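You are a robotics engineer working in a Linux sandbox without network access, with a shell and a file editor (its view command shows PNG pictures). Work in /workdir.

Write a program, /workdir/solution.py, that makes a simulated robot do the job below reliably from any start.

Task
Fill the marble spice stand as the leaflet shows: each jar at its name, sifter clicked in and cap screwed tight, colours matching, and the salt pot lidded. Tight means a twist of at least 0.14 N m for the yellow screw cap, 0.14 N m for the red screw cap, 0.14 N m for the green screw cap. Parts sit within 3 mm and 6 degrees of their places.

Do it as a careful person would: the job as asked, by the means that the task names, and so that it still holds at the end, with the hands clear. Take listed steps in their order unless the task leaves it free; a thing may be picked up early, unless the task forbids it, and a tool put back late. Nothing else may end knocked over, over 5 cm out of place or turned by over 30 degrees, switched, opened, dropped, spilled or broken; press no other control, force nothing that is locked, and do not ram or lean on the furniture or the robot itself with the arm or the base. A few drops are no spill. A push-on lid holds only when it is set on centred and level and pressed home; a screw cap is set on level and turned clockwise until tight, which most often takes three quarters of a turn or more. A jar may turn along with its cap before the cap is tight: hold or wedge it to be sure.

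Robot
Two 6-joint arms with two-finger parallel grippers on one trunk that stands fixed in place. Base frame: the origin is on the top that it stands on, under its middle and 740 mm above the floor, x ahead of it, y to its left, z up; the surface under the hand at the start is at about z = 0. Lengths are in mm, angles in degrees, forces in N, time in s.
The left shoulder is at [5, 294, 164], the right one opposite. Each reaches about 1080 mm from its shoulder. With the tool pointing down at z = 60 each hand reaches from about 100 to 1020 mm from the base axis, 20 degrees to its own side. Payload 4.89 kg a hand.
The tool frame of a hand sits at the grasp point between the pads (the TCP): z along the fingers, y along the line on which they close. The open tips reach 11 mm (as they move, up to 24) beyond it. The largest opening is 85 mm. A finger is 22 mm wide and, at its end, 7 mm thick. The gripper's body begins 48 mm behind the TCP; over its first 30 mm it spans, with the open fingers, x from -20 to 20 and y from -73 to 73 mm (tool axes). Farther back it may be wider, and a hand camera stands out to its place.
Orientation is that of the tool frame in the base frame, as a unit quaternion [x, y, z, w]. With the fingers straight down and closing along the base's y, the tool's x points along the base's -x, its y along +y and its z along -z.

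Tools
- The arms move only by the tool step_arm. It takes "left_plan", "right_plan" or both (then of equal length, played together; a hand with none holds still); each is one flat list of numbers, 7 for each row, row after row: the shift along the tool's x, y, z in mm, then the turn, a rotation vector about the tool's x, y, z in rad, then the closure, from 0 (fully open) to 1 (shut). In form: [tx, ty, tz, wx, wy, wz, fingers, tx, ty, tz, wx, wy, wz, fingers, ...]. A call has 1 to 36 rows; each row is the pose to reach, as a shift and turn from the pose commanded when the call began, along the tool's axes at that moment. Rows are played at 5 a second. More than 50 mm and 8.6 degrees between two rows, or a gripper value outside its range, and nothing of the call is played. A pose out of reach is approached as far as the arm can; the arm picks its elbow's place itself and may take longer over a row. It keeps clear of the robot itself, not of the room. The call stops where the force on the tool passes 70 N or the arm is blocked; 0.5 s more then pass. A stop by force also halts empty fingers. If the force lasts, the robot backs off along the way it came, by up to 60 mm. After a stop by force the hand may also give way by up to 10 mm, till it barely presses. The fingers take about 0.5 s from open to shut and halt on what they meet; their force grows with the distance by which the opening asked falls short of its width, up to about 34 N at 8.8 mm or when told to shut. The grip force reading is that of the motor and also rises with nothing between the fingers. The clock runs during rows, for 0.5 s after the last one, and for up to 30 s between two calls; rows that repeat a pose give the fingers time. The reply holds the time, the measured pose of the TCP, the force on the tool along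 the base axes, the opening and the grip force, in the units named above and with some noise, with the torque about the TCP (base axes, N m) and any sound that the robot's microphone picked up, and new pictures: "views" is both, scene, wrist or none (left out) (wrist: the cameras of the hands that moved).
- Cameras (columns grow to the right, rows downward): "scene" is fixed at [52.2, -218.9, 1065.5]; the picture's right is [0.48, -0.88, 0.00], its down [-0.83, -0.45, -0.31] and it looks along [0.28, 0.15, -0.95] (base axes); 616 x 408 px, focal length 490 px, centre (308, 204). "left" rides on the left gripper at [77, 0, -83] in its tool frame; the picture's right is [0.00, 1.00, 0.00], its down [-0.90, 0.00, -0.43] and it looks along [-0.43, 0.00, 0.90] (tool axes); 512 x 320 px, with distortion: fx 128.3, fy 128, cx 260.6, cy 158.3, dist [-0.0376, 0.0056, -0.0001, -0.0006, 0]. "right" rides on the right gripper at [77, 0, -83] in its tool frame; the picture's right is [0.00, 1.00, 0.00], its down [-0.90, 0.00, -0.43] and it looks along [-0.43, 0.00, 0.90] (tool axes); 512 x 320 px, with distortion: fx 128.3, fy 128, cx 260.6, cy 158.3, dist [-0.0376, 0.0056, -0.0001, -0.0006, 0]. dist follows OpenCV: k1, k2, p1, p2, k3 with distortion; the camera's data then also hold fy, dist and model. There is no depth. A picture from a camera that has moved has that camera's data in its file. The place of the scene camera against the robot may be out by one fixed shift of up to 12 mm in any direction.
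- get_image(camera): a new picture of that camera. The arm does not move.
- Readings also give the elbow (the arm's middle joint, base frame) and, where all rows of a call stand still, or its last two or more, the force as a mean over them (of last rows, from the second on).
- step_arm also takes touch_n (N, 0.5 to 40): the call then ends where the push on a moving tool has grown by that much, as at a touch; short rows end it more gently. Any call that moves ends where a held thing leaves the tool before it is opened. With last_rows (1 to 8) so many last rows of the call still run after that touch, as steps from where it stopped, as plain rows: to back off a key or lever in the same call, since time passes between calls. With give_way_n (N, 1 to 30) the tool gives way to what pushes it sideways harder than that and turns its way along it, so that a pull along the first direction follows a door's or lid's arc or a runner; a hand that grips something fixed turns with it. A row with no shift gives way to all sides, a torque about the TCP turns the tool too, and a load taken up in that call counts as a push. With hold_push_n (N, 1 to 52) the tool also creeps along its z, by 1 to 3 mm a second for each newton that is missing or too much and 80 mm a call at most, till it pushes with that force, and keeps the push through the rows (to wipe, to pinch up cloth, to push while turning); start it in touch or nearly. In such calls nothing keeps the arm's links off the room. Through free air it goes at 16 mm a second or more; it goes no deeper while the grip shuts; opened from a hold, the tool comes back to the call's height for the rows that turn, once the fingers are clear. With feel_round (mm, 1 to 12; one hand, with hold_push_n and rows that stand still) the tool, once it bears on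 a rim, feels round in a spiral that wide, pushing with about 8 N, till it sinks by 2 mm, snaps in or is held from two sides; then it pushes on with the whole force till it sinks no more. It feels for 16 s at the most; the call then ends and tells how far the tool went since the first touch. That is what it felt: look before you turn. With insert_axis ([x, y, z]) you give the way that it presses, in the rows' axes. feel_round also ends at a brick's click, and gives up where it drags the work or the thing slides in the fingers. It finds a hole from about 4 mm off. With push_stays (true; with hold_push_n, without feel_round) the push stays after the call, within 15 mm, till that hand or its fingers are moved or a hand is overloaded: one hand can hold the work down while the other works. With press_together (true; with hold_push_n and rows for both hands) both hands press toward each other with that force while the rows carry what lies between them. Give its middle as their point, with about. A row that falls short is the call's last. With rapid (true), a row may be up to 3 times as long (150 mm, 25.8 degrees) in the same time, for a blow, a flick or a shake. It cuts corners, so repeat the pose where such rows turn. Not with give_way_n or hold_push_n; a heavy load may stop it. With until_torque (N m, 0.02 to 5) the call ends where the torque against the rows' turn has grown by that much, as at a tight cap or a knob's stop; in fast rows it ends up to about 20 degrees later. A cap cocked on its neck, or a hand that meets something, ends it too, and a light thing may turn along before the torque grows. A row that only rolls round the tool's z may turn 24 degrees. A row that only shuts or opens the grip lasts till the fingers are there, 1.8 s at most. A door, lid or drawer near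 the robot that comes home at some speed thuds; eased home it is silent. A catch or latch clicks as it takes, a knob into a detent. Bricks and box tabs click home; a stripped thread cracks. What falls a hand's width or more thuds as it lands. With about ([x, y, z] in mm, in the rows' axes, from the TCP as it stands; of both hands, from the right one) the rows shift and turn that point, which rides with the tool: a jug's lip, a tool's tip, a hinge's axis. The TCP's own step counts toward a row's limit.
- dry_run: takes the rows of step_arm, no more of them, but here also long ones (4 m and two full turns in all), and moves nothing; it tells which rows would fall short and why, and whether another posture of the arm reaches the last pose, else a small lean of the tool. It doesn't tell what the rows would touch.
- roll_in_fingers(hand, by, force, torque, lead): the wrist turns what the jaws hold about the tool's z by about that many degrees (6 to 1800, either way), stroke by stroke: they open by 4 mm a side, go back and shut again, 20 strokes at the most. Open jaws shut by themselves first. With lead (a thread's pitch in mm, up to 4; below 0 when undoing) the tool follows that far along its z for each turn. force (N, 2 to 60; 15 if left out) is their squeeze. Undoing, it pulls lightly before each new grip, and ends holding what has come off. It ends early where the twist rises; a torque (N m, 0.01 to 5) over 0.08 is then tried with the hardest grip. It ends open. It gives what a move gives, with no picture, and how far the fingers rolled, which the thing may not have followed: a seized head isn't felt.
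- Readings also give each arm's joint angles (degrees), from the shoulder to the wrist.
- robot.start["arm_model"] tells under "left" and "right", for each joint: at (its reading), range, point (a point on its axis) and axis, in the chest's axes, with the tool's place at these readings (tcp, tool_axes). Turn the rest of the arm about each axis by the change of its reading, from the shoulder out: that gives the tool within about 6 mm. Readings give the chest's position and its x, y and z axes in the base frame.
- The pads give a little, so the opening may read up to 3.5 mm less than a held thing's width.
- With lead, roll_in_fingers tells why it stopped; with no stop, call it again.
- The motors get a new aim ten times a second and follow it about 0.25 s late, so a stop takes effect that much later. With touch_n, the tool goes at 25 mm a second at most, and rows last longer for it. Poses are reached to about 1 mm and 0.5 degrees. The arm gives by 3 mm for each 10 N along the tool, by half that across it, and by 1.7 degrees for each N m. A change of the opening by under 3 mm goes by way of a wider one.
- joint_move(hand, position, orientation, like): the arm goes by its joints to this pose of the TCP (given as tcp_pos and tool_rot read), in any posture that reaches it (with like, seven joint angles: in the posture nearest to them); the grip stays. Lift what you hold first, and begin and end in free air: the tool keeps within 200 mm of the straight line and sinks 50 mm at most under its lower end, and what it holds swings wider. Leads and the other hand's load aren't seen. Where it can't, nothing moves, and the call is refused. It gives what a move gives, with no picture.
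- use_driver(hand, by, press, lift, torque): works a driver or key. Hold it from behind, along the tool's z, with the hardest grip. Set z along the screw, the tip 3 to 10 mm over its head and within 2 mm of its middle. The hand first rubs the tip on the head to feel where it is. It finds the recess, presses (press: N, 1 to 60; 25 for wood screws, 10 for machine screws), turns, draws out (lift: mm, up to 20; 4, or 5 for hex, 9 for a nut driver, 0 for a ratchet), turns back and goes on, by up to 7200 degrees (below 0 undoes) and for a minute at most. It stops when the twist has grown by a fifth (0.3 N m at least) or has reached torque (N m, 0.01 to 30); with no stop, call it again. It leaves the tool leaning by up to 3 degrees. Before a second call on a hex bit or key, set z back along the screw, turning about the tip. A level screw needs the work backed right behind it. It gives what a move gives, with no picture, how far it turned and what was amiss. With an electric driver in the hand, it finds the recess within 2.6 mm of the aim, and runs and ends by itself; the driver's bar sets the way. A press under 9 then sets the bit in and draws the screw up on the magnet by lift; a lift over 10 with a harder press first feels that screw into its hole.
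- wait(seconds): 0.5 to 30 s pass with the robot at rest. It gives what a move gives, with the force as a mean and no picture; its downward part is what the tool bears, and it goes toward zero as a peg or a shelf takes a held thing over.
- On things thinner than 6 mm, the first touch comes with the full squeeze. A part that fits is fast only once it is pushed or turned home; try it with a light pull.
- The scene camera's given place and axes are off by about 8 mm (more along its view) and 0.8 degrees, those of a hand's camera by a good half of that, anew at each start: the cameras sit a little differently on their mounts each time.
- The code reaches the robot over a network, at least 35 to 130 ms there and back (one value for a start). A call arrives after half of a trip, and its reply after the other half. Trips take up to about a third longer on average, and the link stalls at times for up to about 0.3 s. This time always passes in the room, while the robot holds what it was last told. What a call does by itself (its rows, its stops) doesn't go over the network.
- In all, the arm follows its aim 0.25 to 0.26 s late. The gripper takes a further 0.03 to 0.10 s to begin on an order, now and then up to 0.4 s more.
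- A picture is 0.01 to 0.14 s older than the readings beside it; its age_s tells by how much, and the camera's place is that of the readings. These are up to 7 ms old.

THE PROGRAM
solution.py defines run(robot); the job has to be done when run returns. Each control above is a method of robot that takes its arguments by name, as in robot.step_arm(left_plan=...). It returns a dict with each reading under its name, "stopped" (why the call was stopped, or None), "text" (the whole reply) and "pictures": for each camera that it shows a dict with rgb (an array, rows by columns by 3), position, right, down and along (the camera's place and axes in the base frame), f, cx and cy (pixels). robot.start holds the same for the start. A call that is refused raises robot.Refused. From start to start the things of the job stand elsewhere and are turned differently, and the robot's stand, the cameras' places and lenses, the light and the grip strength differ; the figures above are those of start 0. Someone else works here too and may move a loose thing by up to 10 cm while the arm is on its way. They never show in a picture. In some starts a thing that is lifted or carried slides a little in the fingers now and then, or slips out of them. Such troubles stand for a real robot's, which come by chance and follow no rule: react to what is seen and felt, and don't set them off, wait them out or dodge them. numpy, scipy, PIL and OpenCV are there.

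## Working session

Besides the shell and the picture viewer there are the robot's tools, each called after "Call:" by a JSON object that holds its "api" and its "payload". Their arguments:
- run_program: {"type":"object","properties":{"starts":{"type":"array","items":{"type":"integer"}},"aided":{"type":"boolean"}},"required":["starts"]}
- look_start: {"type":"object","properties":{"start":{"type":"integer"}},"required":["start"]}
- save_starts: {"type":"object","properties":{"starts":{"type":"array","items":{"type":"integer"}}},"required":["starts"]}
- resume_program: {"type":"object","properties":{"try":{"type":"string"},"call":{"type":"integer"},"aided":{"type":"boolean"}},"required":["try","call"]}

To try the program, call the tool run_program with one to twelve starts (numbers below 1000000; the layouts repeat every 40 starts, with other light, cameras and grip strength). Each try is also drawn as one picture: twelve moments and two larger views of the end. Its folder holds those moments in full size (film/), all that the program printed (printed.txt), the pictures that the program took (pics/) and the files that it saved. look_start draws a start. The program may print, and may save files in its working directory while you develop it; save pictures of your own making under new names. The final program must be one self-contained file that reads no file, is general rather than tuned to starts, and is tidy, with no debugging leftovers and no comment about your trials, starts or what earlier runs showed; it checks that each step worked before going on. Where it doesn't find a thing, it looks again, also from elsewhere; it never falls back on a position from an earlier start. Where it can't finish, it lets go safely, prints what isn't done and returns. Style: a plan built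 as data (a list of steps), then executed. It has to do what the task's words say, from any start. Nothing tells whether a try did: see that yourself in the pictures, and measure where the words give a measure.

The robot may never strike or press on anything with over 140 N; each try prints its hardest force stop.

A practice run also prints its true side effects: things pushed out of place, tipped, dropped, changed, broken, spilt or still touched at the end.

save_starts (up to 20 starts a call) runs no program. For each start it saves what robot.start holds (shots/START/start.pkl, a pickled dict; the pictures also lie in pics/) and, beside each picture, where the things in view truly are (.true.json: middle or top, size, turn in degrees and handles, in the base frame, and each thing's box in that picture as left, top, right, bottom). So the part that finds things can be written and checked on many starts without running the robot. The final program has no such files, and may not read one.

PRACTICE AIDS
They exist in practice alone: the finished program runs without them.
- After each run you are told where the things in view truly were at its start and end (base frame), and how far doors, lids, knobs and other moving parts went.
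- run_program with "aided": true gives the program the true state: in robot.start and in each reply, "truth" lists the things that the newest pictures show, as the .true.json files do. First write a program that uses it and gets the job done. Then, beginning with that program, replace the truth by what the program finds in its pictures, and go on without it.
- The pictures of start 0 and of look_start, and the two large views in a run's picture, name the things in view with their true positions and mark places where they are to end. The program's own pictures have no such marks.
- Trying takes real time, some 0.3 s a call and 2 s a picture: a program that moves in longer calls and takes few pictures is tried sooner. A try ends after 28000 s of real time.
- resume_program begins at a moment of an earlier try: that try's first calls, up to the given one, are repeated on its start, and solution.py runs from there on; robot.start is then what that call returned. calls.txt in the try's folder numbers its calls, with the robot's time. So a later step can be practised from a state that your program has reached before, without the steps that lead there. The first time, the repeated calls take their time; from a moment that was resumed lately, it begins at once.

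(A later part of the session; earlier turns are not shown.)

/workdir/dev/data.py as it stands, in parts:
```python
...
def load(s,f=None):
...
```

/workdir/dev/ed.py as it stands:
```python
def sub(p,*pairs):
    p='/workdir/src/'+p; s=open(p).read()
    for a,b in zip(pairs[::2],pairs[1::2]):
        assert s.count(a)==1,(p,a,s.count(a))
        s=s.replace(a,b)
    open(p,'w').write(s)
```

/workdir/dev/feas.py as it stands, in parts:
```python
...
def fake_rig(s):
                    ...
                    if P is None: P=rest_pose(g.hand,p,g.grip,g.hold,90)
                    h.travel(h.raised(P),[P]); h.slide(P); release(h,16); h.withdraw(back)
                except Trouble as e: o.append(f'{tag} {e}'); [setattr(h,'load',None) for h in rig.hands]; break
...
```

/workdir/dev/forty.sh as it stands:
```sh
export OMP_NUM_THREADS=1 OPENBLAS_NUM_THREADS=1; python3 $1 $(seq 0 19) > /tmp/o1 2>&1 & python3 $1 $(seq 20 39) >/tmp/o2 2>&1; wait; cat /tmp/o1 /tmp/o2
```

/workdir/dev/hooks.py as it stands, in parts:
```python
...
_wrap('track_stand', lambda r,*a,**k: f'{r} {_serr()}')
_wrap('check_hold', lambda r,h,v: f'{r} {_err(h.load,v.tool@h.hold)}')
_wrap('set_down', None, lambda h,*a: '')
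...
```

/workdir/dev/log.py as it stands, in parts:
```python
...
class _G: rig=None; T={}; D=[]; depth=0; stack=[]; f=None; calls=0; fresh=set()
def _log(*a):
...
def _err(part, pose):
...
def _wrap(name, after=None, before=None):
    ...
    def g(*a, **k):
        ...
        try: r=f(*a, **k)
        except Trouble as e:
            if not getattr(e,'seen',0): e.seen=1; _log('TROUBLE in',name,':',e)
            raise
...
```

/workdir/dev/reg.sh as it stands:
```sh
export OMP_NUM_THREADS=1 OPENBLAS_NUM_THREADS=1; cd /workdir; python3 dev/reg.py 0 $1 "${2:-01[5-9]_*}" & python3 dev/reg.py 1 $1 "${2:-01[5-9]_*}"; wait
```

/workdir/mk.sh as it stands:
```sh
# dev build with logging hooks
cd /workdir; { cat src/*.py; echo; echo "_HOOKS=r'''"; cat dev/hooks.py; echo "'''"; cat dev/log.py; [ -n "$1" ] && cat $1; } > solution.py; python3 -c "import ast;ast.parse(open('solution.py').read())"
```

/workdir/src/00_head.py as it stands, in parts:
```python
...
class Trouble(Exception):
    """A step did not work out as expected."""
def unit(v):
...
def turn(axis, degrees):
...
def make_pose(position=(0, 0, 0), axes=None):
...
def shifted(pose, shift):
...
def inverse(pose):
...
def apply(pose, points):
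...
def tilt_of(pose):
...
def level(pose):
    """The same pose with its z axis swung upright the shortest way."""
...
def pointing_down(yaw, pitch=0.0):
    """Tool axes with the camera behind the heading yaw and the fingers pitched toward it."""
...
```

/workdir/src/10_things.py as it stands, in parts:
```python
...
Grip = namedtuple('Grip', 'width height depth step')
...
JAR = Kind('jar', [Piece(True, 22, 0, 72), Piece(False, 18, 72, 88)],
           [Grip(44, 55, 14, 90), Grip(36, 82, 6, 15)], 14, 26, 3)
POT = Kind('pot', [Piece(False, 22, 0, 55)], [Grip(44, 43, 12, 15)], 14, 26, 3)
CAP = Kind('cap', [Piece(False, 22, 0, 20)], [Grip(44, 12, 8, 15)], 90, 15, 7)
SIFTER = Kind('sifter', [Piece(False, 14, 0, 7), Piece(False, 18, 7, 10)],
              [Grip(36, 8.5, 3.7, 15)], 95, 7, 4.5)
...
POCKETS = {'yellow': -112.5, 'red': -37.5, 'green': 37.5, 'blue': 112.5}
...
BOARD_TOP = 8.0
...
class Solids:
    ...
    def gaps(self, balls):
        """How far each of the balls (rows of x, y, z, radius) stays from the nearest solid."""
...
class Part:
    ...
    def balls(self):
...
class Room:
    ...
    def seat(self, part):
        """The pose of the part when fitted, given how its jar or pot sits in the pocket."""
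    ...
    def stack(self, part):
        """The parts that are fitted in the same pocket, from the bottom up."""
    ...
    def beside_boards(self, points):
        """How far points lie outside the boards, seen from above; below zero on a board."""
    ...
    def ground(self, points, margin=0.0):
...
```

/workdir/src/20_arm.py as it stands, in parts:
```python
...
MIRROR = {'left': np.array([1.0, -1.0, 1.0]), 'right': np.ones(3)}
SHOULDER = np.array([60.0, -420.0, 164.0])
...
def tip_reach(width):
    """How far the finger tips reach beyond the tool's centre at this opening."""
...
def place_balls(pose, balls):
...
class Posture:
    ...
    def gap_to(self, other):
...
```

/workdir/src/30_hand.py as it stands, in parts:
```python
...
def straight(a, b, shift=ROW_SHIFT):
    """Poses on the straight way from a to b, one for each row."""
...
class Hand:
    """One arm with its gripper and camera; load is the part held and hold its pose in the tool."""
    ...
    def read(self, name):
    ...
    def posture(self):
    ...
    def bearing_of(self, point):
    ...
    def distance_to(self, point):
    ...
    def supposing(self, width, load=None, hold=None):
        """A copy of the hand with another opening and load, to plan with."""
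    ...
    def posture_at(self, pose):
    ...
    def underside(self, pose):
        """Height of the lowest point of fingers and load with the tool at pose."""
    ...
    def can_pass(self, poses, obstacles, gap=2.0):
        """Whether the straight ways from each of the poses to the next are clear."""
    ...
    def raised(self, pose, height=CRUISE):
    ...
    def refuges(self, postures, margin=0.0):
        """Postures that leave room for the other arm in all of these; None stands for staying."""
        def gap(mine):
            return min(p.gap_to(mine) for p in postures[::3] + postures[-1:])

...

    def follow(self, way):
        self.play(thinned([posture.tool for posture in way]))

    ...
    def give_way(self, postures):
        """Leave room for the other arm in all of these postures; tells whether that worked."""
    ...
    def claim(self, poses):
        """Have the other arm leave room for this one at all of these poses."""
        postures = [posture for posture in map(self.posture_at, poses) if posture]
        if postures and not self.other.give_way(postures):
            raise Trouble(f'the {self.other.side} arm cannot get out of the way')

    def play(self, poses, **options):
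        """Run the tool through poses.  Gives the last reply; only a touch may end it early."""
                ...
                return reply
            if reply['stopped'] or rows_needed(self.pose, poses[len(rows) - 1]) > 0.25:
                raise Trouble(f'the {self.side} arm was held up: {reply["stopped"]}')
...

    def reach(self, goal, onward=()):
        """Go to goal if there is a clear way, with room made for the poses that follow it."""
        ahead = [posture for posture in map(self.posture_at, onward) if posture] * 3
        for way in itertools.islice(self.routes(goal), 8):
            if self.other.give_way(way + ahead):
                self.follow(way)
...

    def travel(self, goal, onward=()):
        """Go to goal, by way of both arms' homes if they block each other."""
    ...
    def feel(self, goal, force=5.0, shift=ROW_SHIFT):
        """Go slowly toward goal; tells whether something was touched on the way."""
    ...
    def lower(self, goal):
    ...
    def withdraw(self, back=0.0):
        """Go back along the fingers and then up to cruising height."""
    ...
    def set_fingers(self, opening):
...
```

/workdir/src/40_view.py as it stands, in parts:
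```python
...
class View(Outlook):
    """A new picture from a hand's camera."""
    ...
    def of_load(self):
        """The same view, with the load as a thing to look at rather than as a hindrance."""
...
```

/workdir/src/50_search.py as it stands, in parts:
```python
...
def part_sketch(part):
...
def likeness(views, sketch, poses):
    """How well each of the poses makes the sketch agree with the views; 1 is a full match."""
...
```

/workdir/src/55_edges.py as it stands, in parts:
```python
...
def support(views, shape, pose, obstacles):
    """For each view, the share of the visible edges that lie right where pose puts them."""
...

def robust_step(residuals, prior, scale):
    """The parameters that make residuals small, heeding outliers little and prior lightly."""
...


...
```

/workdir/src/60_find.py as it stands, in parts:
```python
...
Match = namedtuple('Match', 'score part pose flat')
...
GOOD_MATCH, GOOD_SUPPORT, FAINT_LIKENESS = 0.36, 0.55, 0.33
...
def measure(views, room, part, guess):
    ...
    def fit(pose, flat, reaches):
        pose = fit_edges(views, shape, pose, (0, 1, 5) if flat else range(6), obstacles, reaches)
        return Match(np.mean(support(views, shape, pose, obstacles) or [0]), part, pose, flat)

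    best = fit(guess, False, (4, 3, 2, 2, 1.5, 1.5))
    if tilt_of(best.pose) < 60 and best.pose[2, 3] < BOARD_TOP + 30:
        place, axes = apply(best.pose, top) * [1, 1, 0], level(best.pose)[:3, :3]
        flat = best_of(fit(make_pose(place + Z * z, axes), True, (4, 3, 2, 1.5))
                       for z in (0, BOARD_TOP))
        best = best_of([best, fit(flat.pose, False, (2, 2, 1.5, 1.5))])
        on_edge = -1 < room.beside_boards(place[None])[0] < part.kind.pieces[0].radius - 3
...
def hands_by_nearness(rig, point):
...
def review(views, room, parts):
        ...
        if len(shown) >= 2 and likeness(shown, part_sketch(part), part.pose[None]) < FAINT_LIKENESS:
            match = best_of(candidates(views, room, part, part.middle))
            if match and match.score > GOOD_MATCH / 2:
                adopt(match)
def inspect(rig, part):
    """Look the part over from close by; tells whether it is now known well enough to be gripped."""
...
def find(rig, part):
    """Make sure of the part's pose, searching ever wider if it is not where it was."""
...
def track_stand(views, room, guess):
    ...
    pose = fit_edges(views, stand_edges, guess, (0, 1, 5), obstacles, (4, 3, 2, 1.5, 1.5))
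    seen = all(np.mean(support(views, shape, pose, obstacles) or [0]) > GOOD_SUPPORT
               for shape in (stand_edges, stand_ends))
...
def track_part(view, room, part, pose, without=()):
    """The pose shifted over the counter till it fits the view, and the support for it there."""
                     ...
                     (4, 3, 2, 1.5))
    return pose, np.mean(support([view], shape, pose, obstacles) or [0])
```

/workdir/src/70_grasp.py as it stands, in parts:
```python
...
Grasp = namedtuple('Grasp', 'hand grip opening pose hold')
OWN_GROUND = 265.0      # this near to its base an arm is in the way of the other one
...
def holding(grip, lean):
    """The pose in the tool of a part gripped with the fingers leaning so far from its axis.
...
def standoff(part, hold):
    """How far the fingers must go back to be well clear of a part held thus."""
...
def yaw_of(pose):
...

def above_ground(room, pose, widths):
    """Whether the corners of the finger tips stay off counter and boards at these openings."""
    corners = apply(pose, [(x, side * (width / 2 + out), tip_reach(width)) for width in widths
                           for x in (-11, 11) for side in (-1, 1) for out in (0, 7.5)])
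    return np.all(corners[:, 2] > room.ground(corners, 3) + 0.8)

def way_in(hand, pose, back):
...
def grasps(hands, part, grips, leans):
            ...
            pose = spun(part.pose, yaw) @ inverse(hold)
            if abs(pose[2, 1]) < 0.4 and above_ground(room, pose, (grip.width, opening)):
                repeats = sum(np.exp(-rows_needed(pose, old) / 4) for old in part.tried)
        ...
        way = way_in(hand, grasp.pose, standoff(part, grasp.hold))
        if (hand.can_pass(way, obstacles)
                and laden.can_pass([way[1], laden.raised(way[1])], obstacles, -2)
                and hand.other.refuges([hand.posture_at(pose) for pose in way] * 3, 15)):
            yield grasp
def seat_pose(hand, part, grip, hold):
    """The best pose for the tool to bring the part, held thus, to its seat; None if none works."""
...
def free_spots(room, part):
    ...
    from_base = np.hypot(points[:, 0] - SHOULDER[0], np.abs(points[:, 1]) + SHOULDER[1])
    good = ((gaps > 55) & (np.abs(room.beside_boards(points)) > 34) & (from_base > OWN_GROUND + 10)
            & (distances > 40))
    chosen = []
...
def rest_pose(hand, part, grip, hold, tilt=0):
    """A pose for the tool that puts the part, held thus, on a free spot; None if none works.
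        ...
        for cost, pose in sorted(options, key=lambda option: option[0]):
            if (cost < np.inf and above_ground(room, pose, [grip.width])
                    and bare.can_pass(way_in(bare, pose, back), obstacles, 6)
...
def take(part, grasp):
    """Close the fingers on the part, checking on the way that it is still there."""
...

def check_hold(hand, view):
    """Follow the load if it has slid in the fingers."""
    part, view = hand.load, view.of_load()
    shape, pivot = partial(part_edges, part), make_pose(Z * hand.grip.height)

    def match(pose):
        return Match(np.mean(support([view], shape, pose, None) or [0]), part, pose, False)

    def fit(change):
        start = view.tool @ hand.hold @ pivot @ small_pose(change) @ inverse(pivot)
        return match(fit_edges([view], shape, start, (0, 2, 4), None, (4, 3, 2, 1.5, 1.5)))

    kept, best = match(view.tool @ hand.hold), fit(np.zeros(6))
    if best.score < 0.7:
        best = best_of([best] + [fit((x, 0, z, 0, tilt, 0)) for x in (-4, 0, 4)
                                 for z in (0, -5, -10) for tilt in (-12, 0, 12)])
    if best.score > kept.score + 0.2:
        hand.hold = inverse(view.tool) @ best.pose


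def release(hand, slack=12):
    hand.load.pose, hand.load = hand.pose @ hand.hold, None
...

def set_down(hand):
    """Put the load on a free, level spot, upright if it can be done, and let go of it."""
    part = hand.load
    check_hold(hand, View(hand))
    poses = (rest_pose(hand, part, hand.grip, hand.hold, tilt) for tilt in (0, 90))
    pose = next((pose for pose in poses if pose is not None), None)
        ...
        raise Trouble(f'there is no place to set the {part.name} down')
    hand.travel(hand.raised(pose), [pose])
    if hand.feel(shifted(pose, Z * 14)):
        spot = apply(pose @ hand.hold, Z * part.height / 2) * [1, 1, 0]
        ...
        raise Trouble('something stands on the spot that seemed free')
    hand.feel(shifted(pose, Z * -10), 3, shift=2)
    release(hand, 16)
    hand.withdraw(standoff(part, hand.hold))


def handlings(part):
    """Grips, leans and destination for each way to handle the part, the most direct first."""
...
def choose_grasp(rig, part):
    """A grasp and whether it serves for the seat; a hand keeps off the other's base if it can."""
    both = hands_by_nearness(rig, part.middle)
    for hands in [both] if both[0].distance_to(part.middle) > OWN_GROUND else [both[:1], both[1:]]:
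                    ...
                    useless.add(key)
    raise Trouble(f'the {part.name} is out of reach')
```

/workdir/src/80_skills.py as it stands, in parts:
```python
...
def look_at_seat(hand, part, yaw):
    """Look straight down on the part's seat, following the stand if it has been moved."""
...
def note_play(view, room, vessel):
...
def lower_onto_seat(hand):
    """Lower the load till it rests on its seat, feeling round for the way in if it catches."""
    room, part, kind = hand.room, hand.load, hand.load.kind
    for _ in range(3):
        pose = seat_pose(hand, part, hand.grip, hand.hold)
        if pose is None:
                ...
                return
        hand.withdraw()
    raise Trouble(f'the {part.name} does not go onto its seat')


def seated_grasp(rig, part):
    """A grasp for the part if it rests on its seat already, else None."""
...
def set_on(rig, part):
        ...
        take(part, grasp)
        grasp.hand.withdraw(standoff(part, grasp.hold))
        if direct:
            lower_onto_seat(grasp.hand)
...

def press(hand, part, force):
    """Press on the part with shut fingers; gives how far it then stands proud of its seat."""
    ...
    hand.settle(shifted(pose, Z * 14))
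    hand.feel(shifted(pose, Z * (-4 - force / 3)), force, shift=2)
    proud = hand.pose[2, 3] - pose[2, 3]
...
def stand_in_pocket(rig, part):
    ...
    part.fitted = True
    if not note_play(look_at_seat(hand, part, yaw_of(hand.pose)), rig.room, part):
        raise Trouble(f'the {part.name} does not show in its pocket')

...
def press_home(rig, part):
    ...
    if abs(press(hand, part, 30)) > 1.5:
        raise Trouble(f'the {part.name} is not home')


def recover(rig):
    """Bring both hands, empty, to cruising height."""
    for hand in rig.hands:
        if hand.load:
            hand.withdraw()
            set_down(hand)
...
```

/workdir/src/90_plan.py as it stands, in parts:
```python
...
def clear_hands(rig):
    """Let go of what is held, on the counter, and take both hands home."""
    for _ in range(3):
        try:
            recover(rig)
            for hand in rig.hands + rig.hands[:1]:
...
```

```bash
cd /workdir && cp -r src src_016 && python3 - <<'EOF'
exec(open('dev/ed.py').read())
s=open('src/70_grasp.py').read()
a=s.index('def check_hold'); b=s.index('def release')
s=s[:a]+'''def check_hold(hand, view):
    """Follow the load if it has slid down in the fingers."""
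    part, grip, view = hand.load, hand.grip, view.of_load()
    down = unit(-view.tool[2, :3] * [1, 0, 1])
    holds = np.array([shifted(hand.hold, down * slide)
                      for slide in np.arange(part.height - grip.height + grip.depth)])
    alike = likeness([view], part_sketch(part), view.tool @ holds)
    if alike.max() > alike[0] + 0.2:
        agreed = [agreement([view], partial(part_edges, part), pose) for pose in view.tool @ holds]
        hand.hold = holds[np.argmax(alike + agreed)]


def lift(hand):
    hand.withdraw(standoff(hand.load, hand.hold))
    check_hold(hand, View(hand))


'''+s[b:]
open('src/70_grasp.py','w').write(s)
sub('55_edges.py','''def robust_step(''','''def agreement(views, shape, pose, obstacles=None):
    return np.mean(support(views, shape, pose, obstacles) or [0])


def robust_step(''')
sub('60_find.py','Match(np.mean(support(views, shape, pose, obstacles) or [0]), part, pose, flat)','Match(agreement(views, shape, pose, obstacles), part, pose, flat)',
'''all(np.mean(support(views, shape, pose, obstacles) or [0]) > GOOD_SUPPORT''','''all(agreement(views, shape, pose, obstacles) > GOOD_SUPPORT''',
'return pose, np.mean(support([view], shape, pose, obstacles) or [0])','return pose, agreement([view], shape, pose, obstacles)',
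'''part.middle))
            if match and match.score > GOOD_MATCH / 2:''','''part.middle))
            if match and match.score > GOOD_MATCH:''')
sub('30_hand.py','poses[len(rows) - 1]) > 0.25','poses[len(rows) - 1]) > 0.4')
sub('70_grasp.py','''def above_ground(room, pose, widths):
    """Whether the corners of the finger tips stay off counter and boards at these openings."""
    corners = apply(pose, [(x, side * (width / 2 + out), tip_reach(width)) for width in widths
                           for x in (-11, 11) for side in (-1, 1) for out in (0, 7.5)])
    return np.all(corners[:, 2] > room.ground(corners, 3) + 0.8)''','''def above_ground(room, pose, narrow, wide):
    """Whether the corners of the finger tips stay off counter and boards between two openings."""
    corners = apply(pose, [(x, side * (width / 2 + out), tip_reach(width))
                           for width in np.linspace(narrow, wide, 4)
                           for x in (-11, 11) for side in (-1, 1) for out in (0, 7.5)])
    return np.all(corners[:, 2] > room.ground(corners, 3) + 0.8)''',
'above_ground(room, pose, (grip.width, opening))','above_ground(room, pose, grip.width, opening)',
'above_ground(room, pose, [grip.width])','above_ground(room, pose, grip.width, grip.width + 16)',
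'''    good = ((gaps > 55) & (np.abs(room.beside_boards(points)) > 34) & (from_base > OWN_GROUND + 10)
            & (distances > 40))''','''    off_edges = np.abs(room.beside_boards(points) - 6) > 40
    good = (gaps > 55) & off_edges & (from_base > OWN_GROUND + 10) & (distances > 40)''',
'''    part = hand.load
    check_hold(hand, View(hand))
    poses''','''    part = hand.load
    poses''',
'''    hand.travel(hand.raised(pose), [pose])
''','''    back = standoff(part, hand.hold)
    hand.travel(hand.raised(pose), way_in(hand, pose, back))
''','''    hand.withdraw(standoff(part, hand.hold))


def handlings''','''    hand.withdraw(back)


def handlings''',
'''    """A grasp and whether it serves for the seat; a hand keeps off the other's base if it can."""
''','''    """A grasp, or None, and whether it serves for the seat.

    A hand keeps away from the other one's base if it can.
    """
''',
'''    raise Trouble(f'the {part.name} is out of reach')
''','''    return None, False


def draw_out(rig, part):
    """Slide a low part that is too near to an arm's base outward, with shut fingers on its top."""
    hand, top = hands_by_nearness(rig, part.middle)[0], apply(part.pose, Z * part.height)
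    obstacles, shut, ahead = rig.room.obstacles([part]), hand.supposing(0), hand.bearing_of(top)
    for aside, lean, swerve, yaw in itertools.product(
            (3, 6, 9), (-45, 45, -55, 55, -65, 65), (0, 30, -30, 60, -60), range(0, 360, 15)):
        axes, pull = pointing_down(yaw, lean), turn(Z, ahead + swerve) @ X * 35
        corner = axes @ (11 * np.sign(lean), 0, tip_reach(0))
        pose = make_pose(top + aside * turn(Z, ahead) @ X - corner, axes)
        way = way_in(shut, pose, 25) + [shifted(pose, pull), shifted(pose, pull + Z * 30)]
        swept = place_balls(shifted(part.pose, pull), part.balls())
        if (part.kind not in (JAR, POT) and obstacles.gaps(swept).min() > 4
                and shut.can_pass(way, obstacles)):
            hand.set_fingers(0)
            hand.travel(way[0], way)
            hand.lower(way[1])
            hand.lower(shifted(pose, Z * 6))
            if hand.feel(shifted(pose, Z * -5), 3, shift=2):
                pressed = shifted(hand.pose, Z * -2)
                hand.play([pressed] + straight(pressed, shifted(pressed, pull), 4))
                part.pose = shifted(part.pose, pull)
            hand.slide(shifted(hand.pose, Z * 15))
            hand.withdraw(25)
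            return
    raise Trouble(f'the {part.name} is out of reach')
''')
sub('10_things.py',"Grip(36, 82, 6, 15)], 14, 26, 3)","Grip(36, 82, 6, 15)], 14, 26, 8)","[Grip(44, 43, 12, 15)], 14, 26, 3)","[Grip(44, 43, 12, 15)], 14, 26, 8)")
s=open('src/80_skills.py').read()
a=s.index('def seated_grasp'); b=s.index('def press(')
s=s[:a]+'''def is_seated(room, part):
    offset = inverse(room.seat(part)) @ part.pose
    return np.hypot(*offset[:2, 3]) < 3 and abs(offset[2, 3]) < part.kind.resting and tilt_of(offset) < 5


def seated_grasp(rig, part):
    """A grasp for a part that rests on its seat already, or None."""
    grip, proud = part.kind.grips[0], part.pose[2, 3] - part.kind.seat
    for hand in hands_by_nearness(rig, part.middle):
        pose = seat_pose(hand, part, grip, holding(grip, 0))
        if pose is not None:
            pose = shifted(pose, Z * max(proud, 0))
            return Grasp(hand, grip, grip.width + 12, pose, holding(grip, 0))
    return None


def set_on(rig, part):
    """Bring the part onto its seat; gives the hand, which still holds it there.

    A part that leans, lies or is hard to get at is first stood on a free spot.  A sifter or cap
    that is on its jar already is not lifted, since the jar might come along.
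    """
    for _ in range(6):
        find(rig, part)
        grasp = part.kind in (SIFTER, CAP) and is_seated(rig.room, part) and seated_grasp(rig, part)
        if grasp:
            take(part, grasp)
            return grasp.hand
        grasp, direct = choose_grasp(rig, part)
        if grasp is None:
            draw_out(rig, part)
            continue
        take(part, grasp)
        lift(grasp.hand)
        if direct:
            lower_onto_seat(grasp.hand)
            return grasp.hand
        set_down(grasp.hand)
    raise Trouble(f'the {part.name} will not stand level')


'''+s[b:]
open('src/80_skills.py','w').write(s)
sub('80_skills.py','Z * (-4 - force / 3))','Z * (-6 - force / 2))',
'''    if not note_play(look_at_seat(hand, part, yaw_of(hand.pose)), rig.room, part):
        raise''','''    view = look_at_seat(hand, part, yaw_of(hand.pose))
    if not (note_play(view, rig.room, part) or inspect(rig, part) and is_seated(rig.room, part)):
        raise''',
'''        raise Trouble(f'the {part.name} is not home')
''','''        raise Trouble(f'the {part.name} is not home')
    room = rig.room
    view = look_at_seat(hand, part, yaw_of(hand.pose))
    part.pose, agreed = track_part(view, room, part, room.seat(part), room.stack(part))
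    offset = apply(inverse(room.stand), part.middle) - X * POCKETS[part.pocket]
    if agreed > GOOD_SUPPORT and np.hypot(*offset[:2]) > 2.3:
        raise Trouble(f'the {part.name} is not centred')
''',
'''            hand.withdraw()
            set_down(hand)
''','''            lift(hand)
            set_down(hand)
''')
EOF
grep -n "def look_at_seat" -A14 src/80_skills.py | head -20
```

```text
7:def look_at_seat(hand, part, yaw):
8-    """Look straight down on the part's seat, following the stand if it has been moved."""
9-    room = hand.room
10-    for _ in range(3):
11-        seat = apply(room.seat(part), Z * part.height * part.fitted)
12-        point = np.r_[seat[:2], max(seat[2] + 10, STAND_TOP)]
13-        yaw_here = wrapped(yaw - hand.bearing_of(point))
14-        view = look_at([hand], point, Vantage(yaw_here + 180, 20, CRUISE + 10, yaw_here),
15-                       ['stand', part, *room.stack(part)])
16-        if view and track_stand([view], room, room.stand):
17-            return view
18-        find_stand(hand)
19-    raise Trouble('the stand does not show as it should')
20-
21-
```

```bash
cd /workdir && python3 - <<'EOF'
exec(open('dev/ed.py').read())
sub('70_grasp.py','''def lift(hand):
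    hand.withdraw(standoff(hand.load, hand.hold))
    check_hold(hand, View(hand))


''','','''    part = hand.load
    poses''','''    part = hand.load
    check_hold(hand, View(hand))
    poses''',
'''    back = standoff(part, hand.hold)
    hand.travel(hand.raised(pose), way_in(hand, pose, back))
''','''    hand.travel(hand.raised(pose), way_in(hand, pose, standoff(part, hand.hold)))
''',
'''    hand.feel(shifted(pose, Z * -10), 3, shift=2)
    release(hand, 16)
    hand.withdraw(back)
''','''    set_down_here(hand)
''',
'''def set_down(hand):''','''def set_down_here(hand):
    """Lower the load till it rests on something, and let go of it."""
    back = standoff(hand.load, hand.hold)
    hand.feel(shifted(hand.pose, Z * (-10 - hand.underside(hand.pose))), 3, shift=2)
    release(hand, 16)
    hand.withdraw(back)


def set_down(hand):''')
sub('80_skills.py','''        lift(grasp.hand)
''','''        grasp.hand.withdraw(standoff(part, grasp.hold))
''','''            lift(hand)
            set_down(hand)
''','''            hand.withdraw()
            put_away(hand)
''','def recover(rig):','def recover(rig, put_away=set_down):',
'''hand.load.kind
    for _ in range(3):''','''hand.load.kind
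    check_hold(hand, View(hand))
    for _ in range(3):''')
sub('90_plan.py','''    """Let go of what is held, on the counter, and take both hands home."""
    for _ in range(3):
        try:
            recover(rig)''','''    """Let go of what is held, on a free spot if it can be done, and take both hands home."""
    for put_away in (set_down, set_down, set_down_here):
        try:
            recover(rig, put_away)''')
sub('60_find.py','''    if tilt_of(best.pose) < 60 and best.pose[2, 3] < BOARD_TOP + 30:
        place, axes = apply(best.pose, top) * [1, 1, 0], level(best.pose)[:3, :3]
''','''    place, axes = apply(best.pose, top) * [1, 1, 0], level(best.pose)[:3, :3]
    over_counter = obstacles.gaps(np.r_[place + Z * BOARD_TOP, 0][None])[0] > 0
    if over_counter and tilt_of(best.pose) < 60 and best.pose[2, 3] < BOARD_TOP + 30:
''')
s=open('dev/log.py').read()
s=s.replace("""e.seen=1; _log('TROUBLE in',name,':',e)""","""e.seen=1; _log('TROUBLE in',name,':',e,*[f"{h.side[0]} {h.pose[:3,3]} F {np.array(h.read('contact_force'))} w {h.width}" for h in _G.rig.hands])""")
open('dev/log.py','w').write(s)
s=open('dev/hooks.py').read()
s+="_wrap('draw_out', None, lambda rig,p: p.name)\n"
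s=s.replace("""lambda r,h,v: f'{r} {_err(h.load,v.tool@h.hold)}')""","""lambda r,h,v: f'{_err(h.load,v.tool@h.hold)} gripz {inverse(h.hold)[2,3]:.1f}')""")
open('dev/hooks.py','w').write(s)
EOF
cat > dev/near2.py <<'EOF'
exec(open('dev/feas.py').read().split("if __name__")[0])
Hand.feel=lambda s,g,f=5,shift=42: (s.slide(shifted(g,Z*5*(f==3))),f==3)[1]
for n in sys.argv[1].split(','):
  for b in (-60,-20,20,60,100):
    o=[]
    for r in (84,88,94,100,106):
        rig=fake_rig(5); room=rig.room; t0=time.time()
        for q in room.parts.values(): q.pose=None
        p=room.parts[n]; m=MIRROR['right']
        p.pose=make_pose((SHOULDER*[1,1,0]+r*turn(Z,b)@X)*m,turn(Z,25)); p.flat=True
        try: draw_out(rig,p); o.append(f'{r}:{rig.right.distance_to(p.middle):.0f} t{180-tilt_of(rig.right.pose):.0f} {time.time()-t0:.0f}s')
        except Trouble as e: o.append(f'{r}:{e}')
    print(n,b,*o,sep=' | ',flush=True)
EOF
export OMP_NUM_THREADS=1 OPENBLAS_NUM_THREADS=1; time (python3 dev/near2.py "red sifter" > /tmp/o1 & python3 dev/near2.py "red cap" > /tmp/o2; wait); cat /tmp/o1 /tmp/o2
```

```text
red sifter | -60 | 84:119 t65 4s | 88:123 t65 3s | 94:129 t55 1s | 100:135 t45 0s | 106:141 t45 0s
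red sifter | -20 | 84:the red sifter is out of reach | 88:123 t65 4s | 94:129 t65 1s | 100:135 t55 1s | 106:141 t45 0s
red sifter | 20 | 84:the red sifter is out of reach | 88:123 t65 4s | 94:129 t65 1s | 100:135 t55 1s | 106:141 t45 0s
red sifter | 60 | 84:119 t65 4s | 88:123 t65 3s | 94:129 t55 1s | 100:135 t45 0s | 106:141 t45 0s
red sifter | 100 | 84:the red sifter is out of reach | 88:the red sifter is out of reach | 94:126 t55 4s | 100:131 t55 1s | 106:141 t45 0s
red cap | -60 | 84:the red cap is out of reach | 88:123 t65 2s | 94:129 t65 1s | 100:135 t45 0s | 106:141 t45 0s
red cap | -20 | 84:the red cap is out of reach | 88:123 t65 4s | 94:129 t65 1s | 100:135 t55 1s | 106:141 t45 0s
red cap | 20 | 84:the red cap is out of reach | 88:123 t65 4s | 94:129 t65 1s | 100:135 t55 1s | 106:141 t45 0s
red cap | 60 | 84:the red cap is out of reach | 88:123 t65 2s | 94:129 t65 1s | 100:135 t45 0s | 106:141 t45 0s
red cap | 100 | 84:the red cap is out of reach | 88:the red cap is out of reach | 94:126 t55 4s | 100:131 t55 1s | 106:141 t45 0s
real	0m48.982s
user	1m36.276s
sys	0m0.164s
```

```bash
cd /workdir && time sh dev/forty.sh dev/feas.py
```

```text
6 turj the left arm cannot get out of the way 16s
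12 parj(l l30 neck) 11s
14 papj(l l75) papj(l l50) 11s
21 parj(l l135) parj(r l60) 16s
26 papj(l l75) papj(l l50) 12s
35 turj(l l105) turj(r l60) 16s
37 papj(l l70) 11s
38 papj(l l75) 13s
real	4m47.903s
user	8m37.298s
sys	0m2.503s
```

```bash
cd /workdir && sed -i 's/h.travel(h.raised(P),\[P\]); h.slide(P); release(h,16)/h.travel(h.raised(P),way_in(h,P,back)); h.slide(P); release(h,16)/' dev/feas.py && python3 dev/feas.py 6 && sh mk.sh
```

```text
6 turj the left arm cannot get out of the way 16s
```

```bash
cd /workdir && cat > /tmp/t.py <<'EOF'
exec(open('dev/feas.py').read().split("if __name__")[0])
rig=fake_rig(6); room=rig.room; p=room.parts['turmeric jar']
def st(m): print(m,*[(h.side,h.pose[:3,3],h.posture.joints) for h in rig.hands],'gap',rig.left.posture.gap_to(rig.right.posture))
g,direct=choose_grasp(rig,p); h=g.hand; back=standoff(p,g.hold)
h.set_fingers(g.opening); top,before,pose=way_in(h,g.pose,back); h.travel(top,[before,pose]); st('top'); h.slide(before); h.slide(pose); h.set_fingers(g.grip.width); st('grip')
h.load,h.grip,h.hold=p,g.grip,g.hold; h.withdraw(back); st('lift')
P=rest_pose(g.hand,p,g.grip,g.hold); print(P)
h.travel(h.raised(P),way_in(h,P,back)); st('over'); h.slide(P); st('down'); release(h,16)
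way=way_in(h,P,back); print([h.posture_at(q).gap_to(h.other.posture) for q in way])
ps=[h.posture_at(q) for q in way]*3
R=h.other.refuges(ps); print(len(R),[r and r.tool[:3,3] for r in R])
EOF
python3 /tmp/t.py
```

```text
top ('left', array([ -5.99,  45.77, 600.  ]), array([ 79.35,  -5.68,  55.08,  49.4 ,  90.  , -20.65])) ('right', array([109.27, 245.09, 140.96]), array([ 81.58,  29.47,  85.8 , 115.66, 110.65,  90.23])) gap 30.0625831070995
grip ('left', array([ -5.99,  45.77, 600.  ]), array([ 79.35,  -5.68,  55.08,  49.4 ,  90.  , -20.65])) ('right', array([128.96, 242.54,  30.28]), array([ 79.86,  37.14,  92.09, 130.27, 110.63,  88.4 ])) gap 38.59598364196327
lift ('left', array([ -5.99,  45.77, 600.  ]), array([ 79.35,  -5.68,  55.08,  49.4 ,  90.  , -20.65])) ('right', array([109.27, 245.09, 151.84]), array([ 81.58,  28.85,  85.02, 114.27, 110.65,  90.23])) gap 32.03680359638406
[[  0.3   -0.5    0.81 213.51]
 [ -0.17  -0.87  -0.47 143.75]
 [  0.94   0.    -0.34  57.73]
 [  0.     0.     0.     1.  ]]
over ('left', array([ -5.99,  45.77, 600.  ]), array([ 79.35,  -5.68,  55.08,  49.4 ,  90.  , -20.65])) ('right', array([213.51, 143.75, 179.73]), array([ 82.28,  35.36,  81.31,  70.5 , 150.4 , -39.85])) gap 29.95653990663996
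down ('left', array([ -5.99,  45.77, 600.  ]), array([ 79.35,  -5.68,  55.08,  49.4 ,  90.  , -20.65])) ('right', array([213.51, 143.75,  57.73]), array([ 82.28,  44.52,  85.94,  84.29, 150.4 , -39.85])) gap 4.504111266789778
[np.float64(-16.64331435083126), np.float64(-30.70084868331145), np.float64(4.504111266789721)]
0 []
```

```bash
cd /workdir && python3 - <<'EOF'
exec(open('dev/ed.py').read())
sub('30_hand.py','for p in postures[::3] + postures[-1:])','for p in postures)',
'if posture] * 3\n','if posture]\n','give_way(way + ahead)','give_way(way[::-3] + ahead)',
'''    def follow(self, way):''','''    def has_room(self, poses):
        """Whether the other arm could keep well away from this one at all of these poses."""
        return bool(self.other.refuges([self.posture_at(pose) for pose in poses], 15))

    def follow(self, way):''')
sub('70_grasp.py','''        if (hand.can_pass(way, obstacles)
                and laden.can_pass([way[1], laden.raised(way[1])], obstacles, -2)
                and hand.other.refuges([hand.posture_at(pose) for pose in way] * 3, 15)):''','''        if (hand.can_pass(way, obstacles) and hand.has_room(way)
                and laden.can_pass([way[1], laden.raised(way[1])], obstacles, -2)):''',
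'''            if (cost < np.inf and above_ground(room, pose, grip.width, grip.width + 16)
                    and bare.can_pass(way_in(bare, pose, back), obstacles, 6)
''','''            way = way_in(bare, pose, back)
            if (cost < np.inf and above_ground(room, pose, grip.width, bare.width)
                    and bare.can_pass(way, obstacles, 6) and bare.has_room(way)
''')
EOF
time sh dev/forty.sh dev/feas.py
```

```text
6 turj(r l70) 16s
12 parj(l l30 neck) 12s
14 papj(l l75) papj(l l50) 11s
21 parj(l l135) parj(r l60) 17s
26 papj(l l75) papj(l l50) 13s
35 turj(l l105) turj(r l60) 17s
37 papj(l l70) 11s
38 papj(l l75) 13s
real	4m40.471s
user	8m23.524s
sys	0m1.418s
```

```bash
cd /workdir && sh mk.sh
```

```text
(no output)
```

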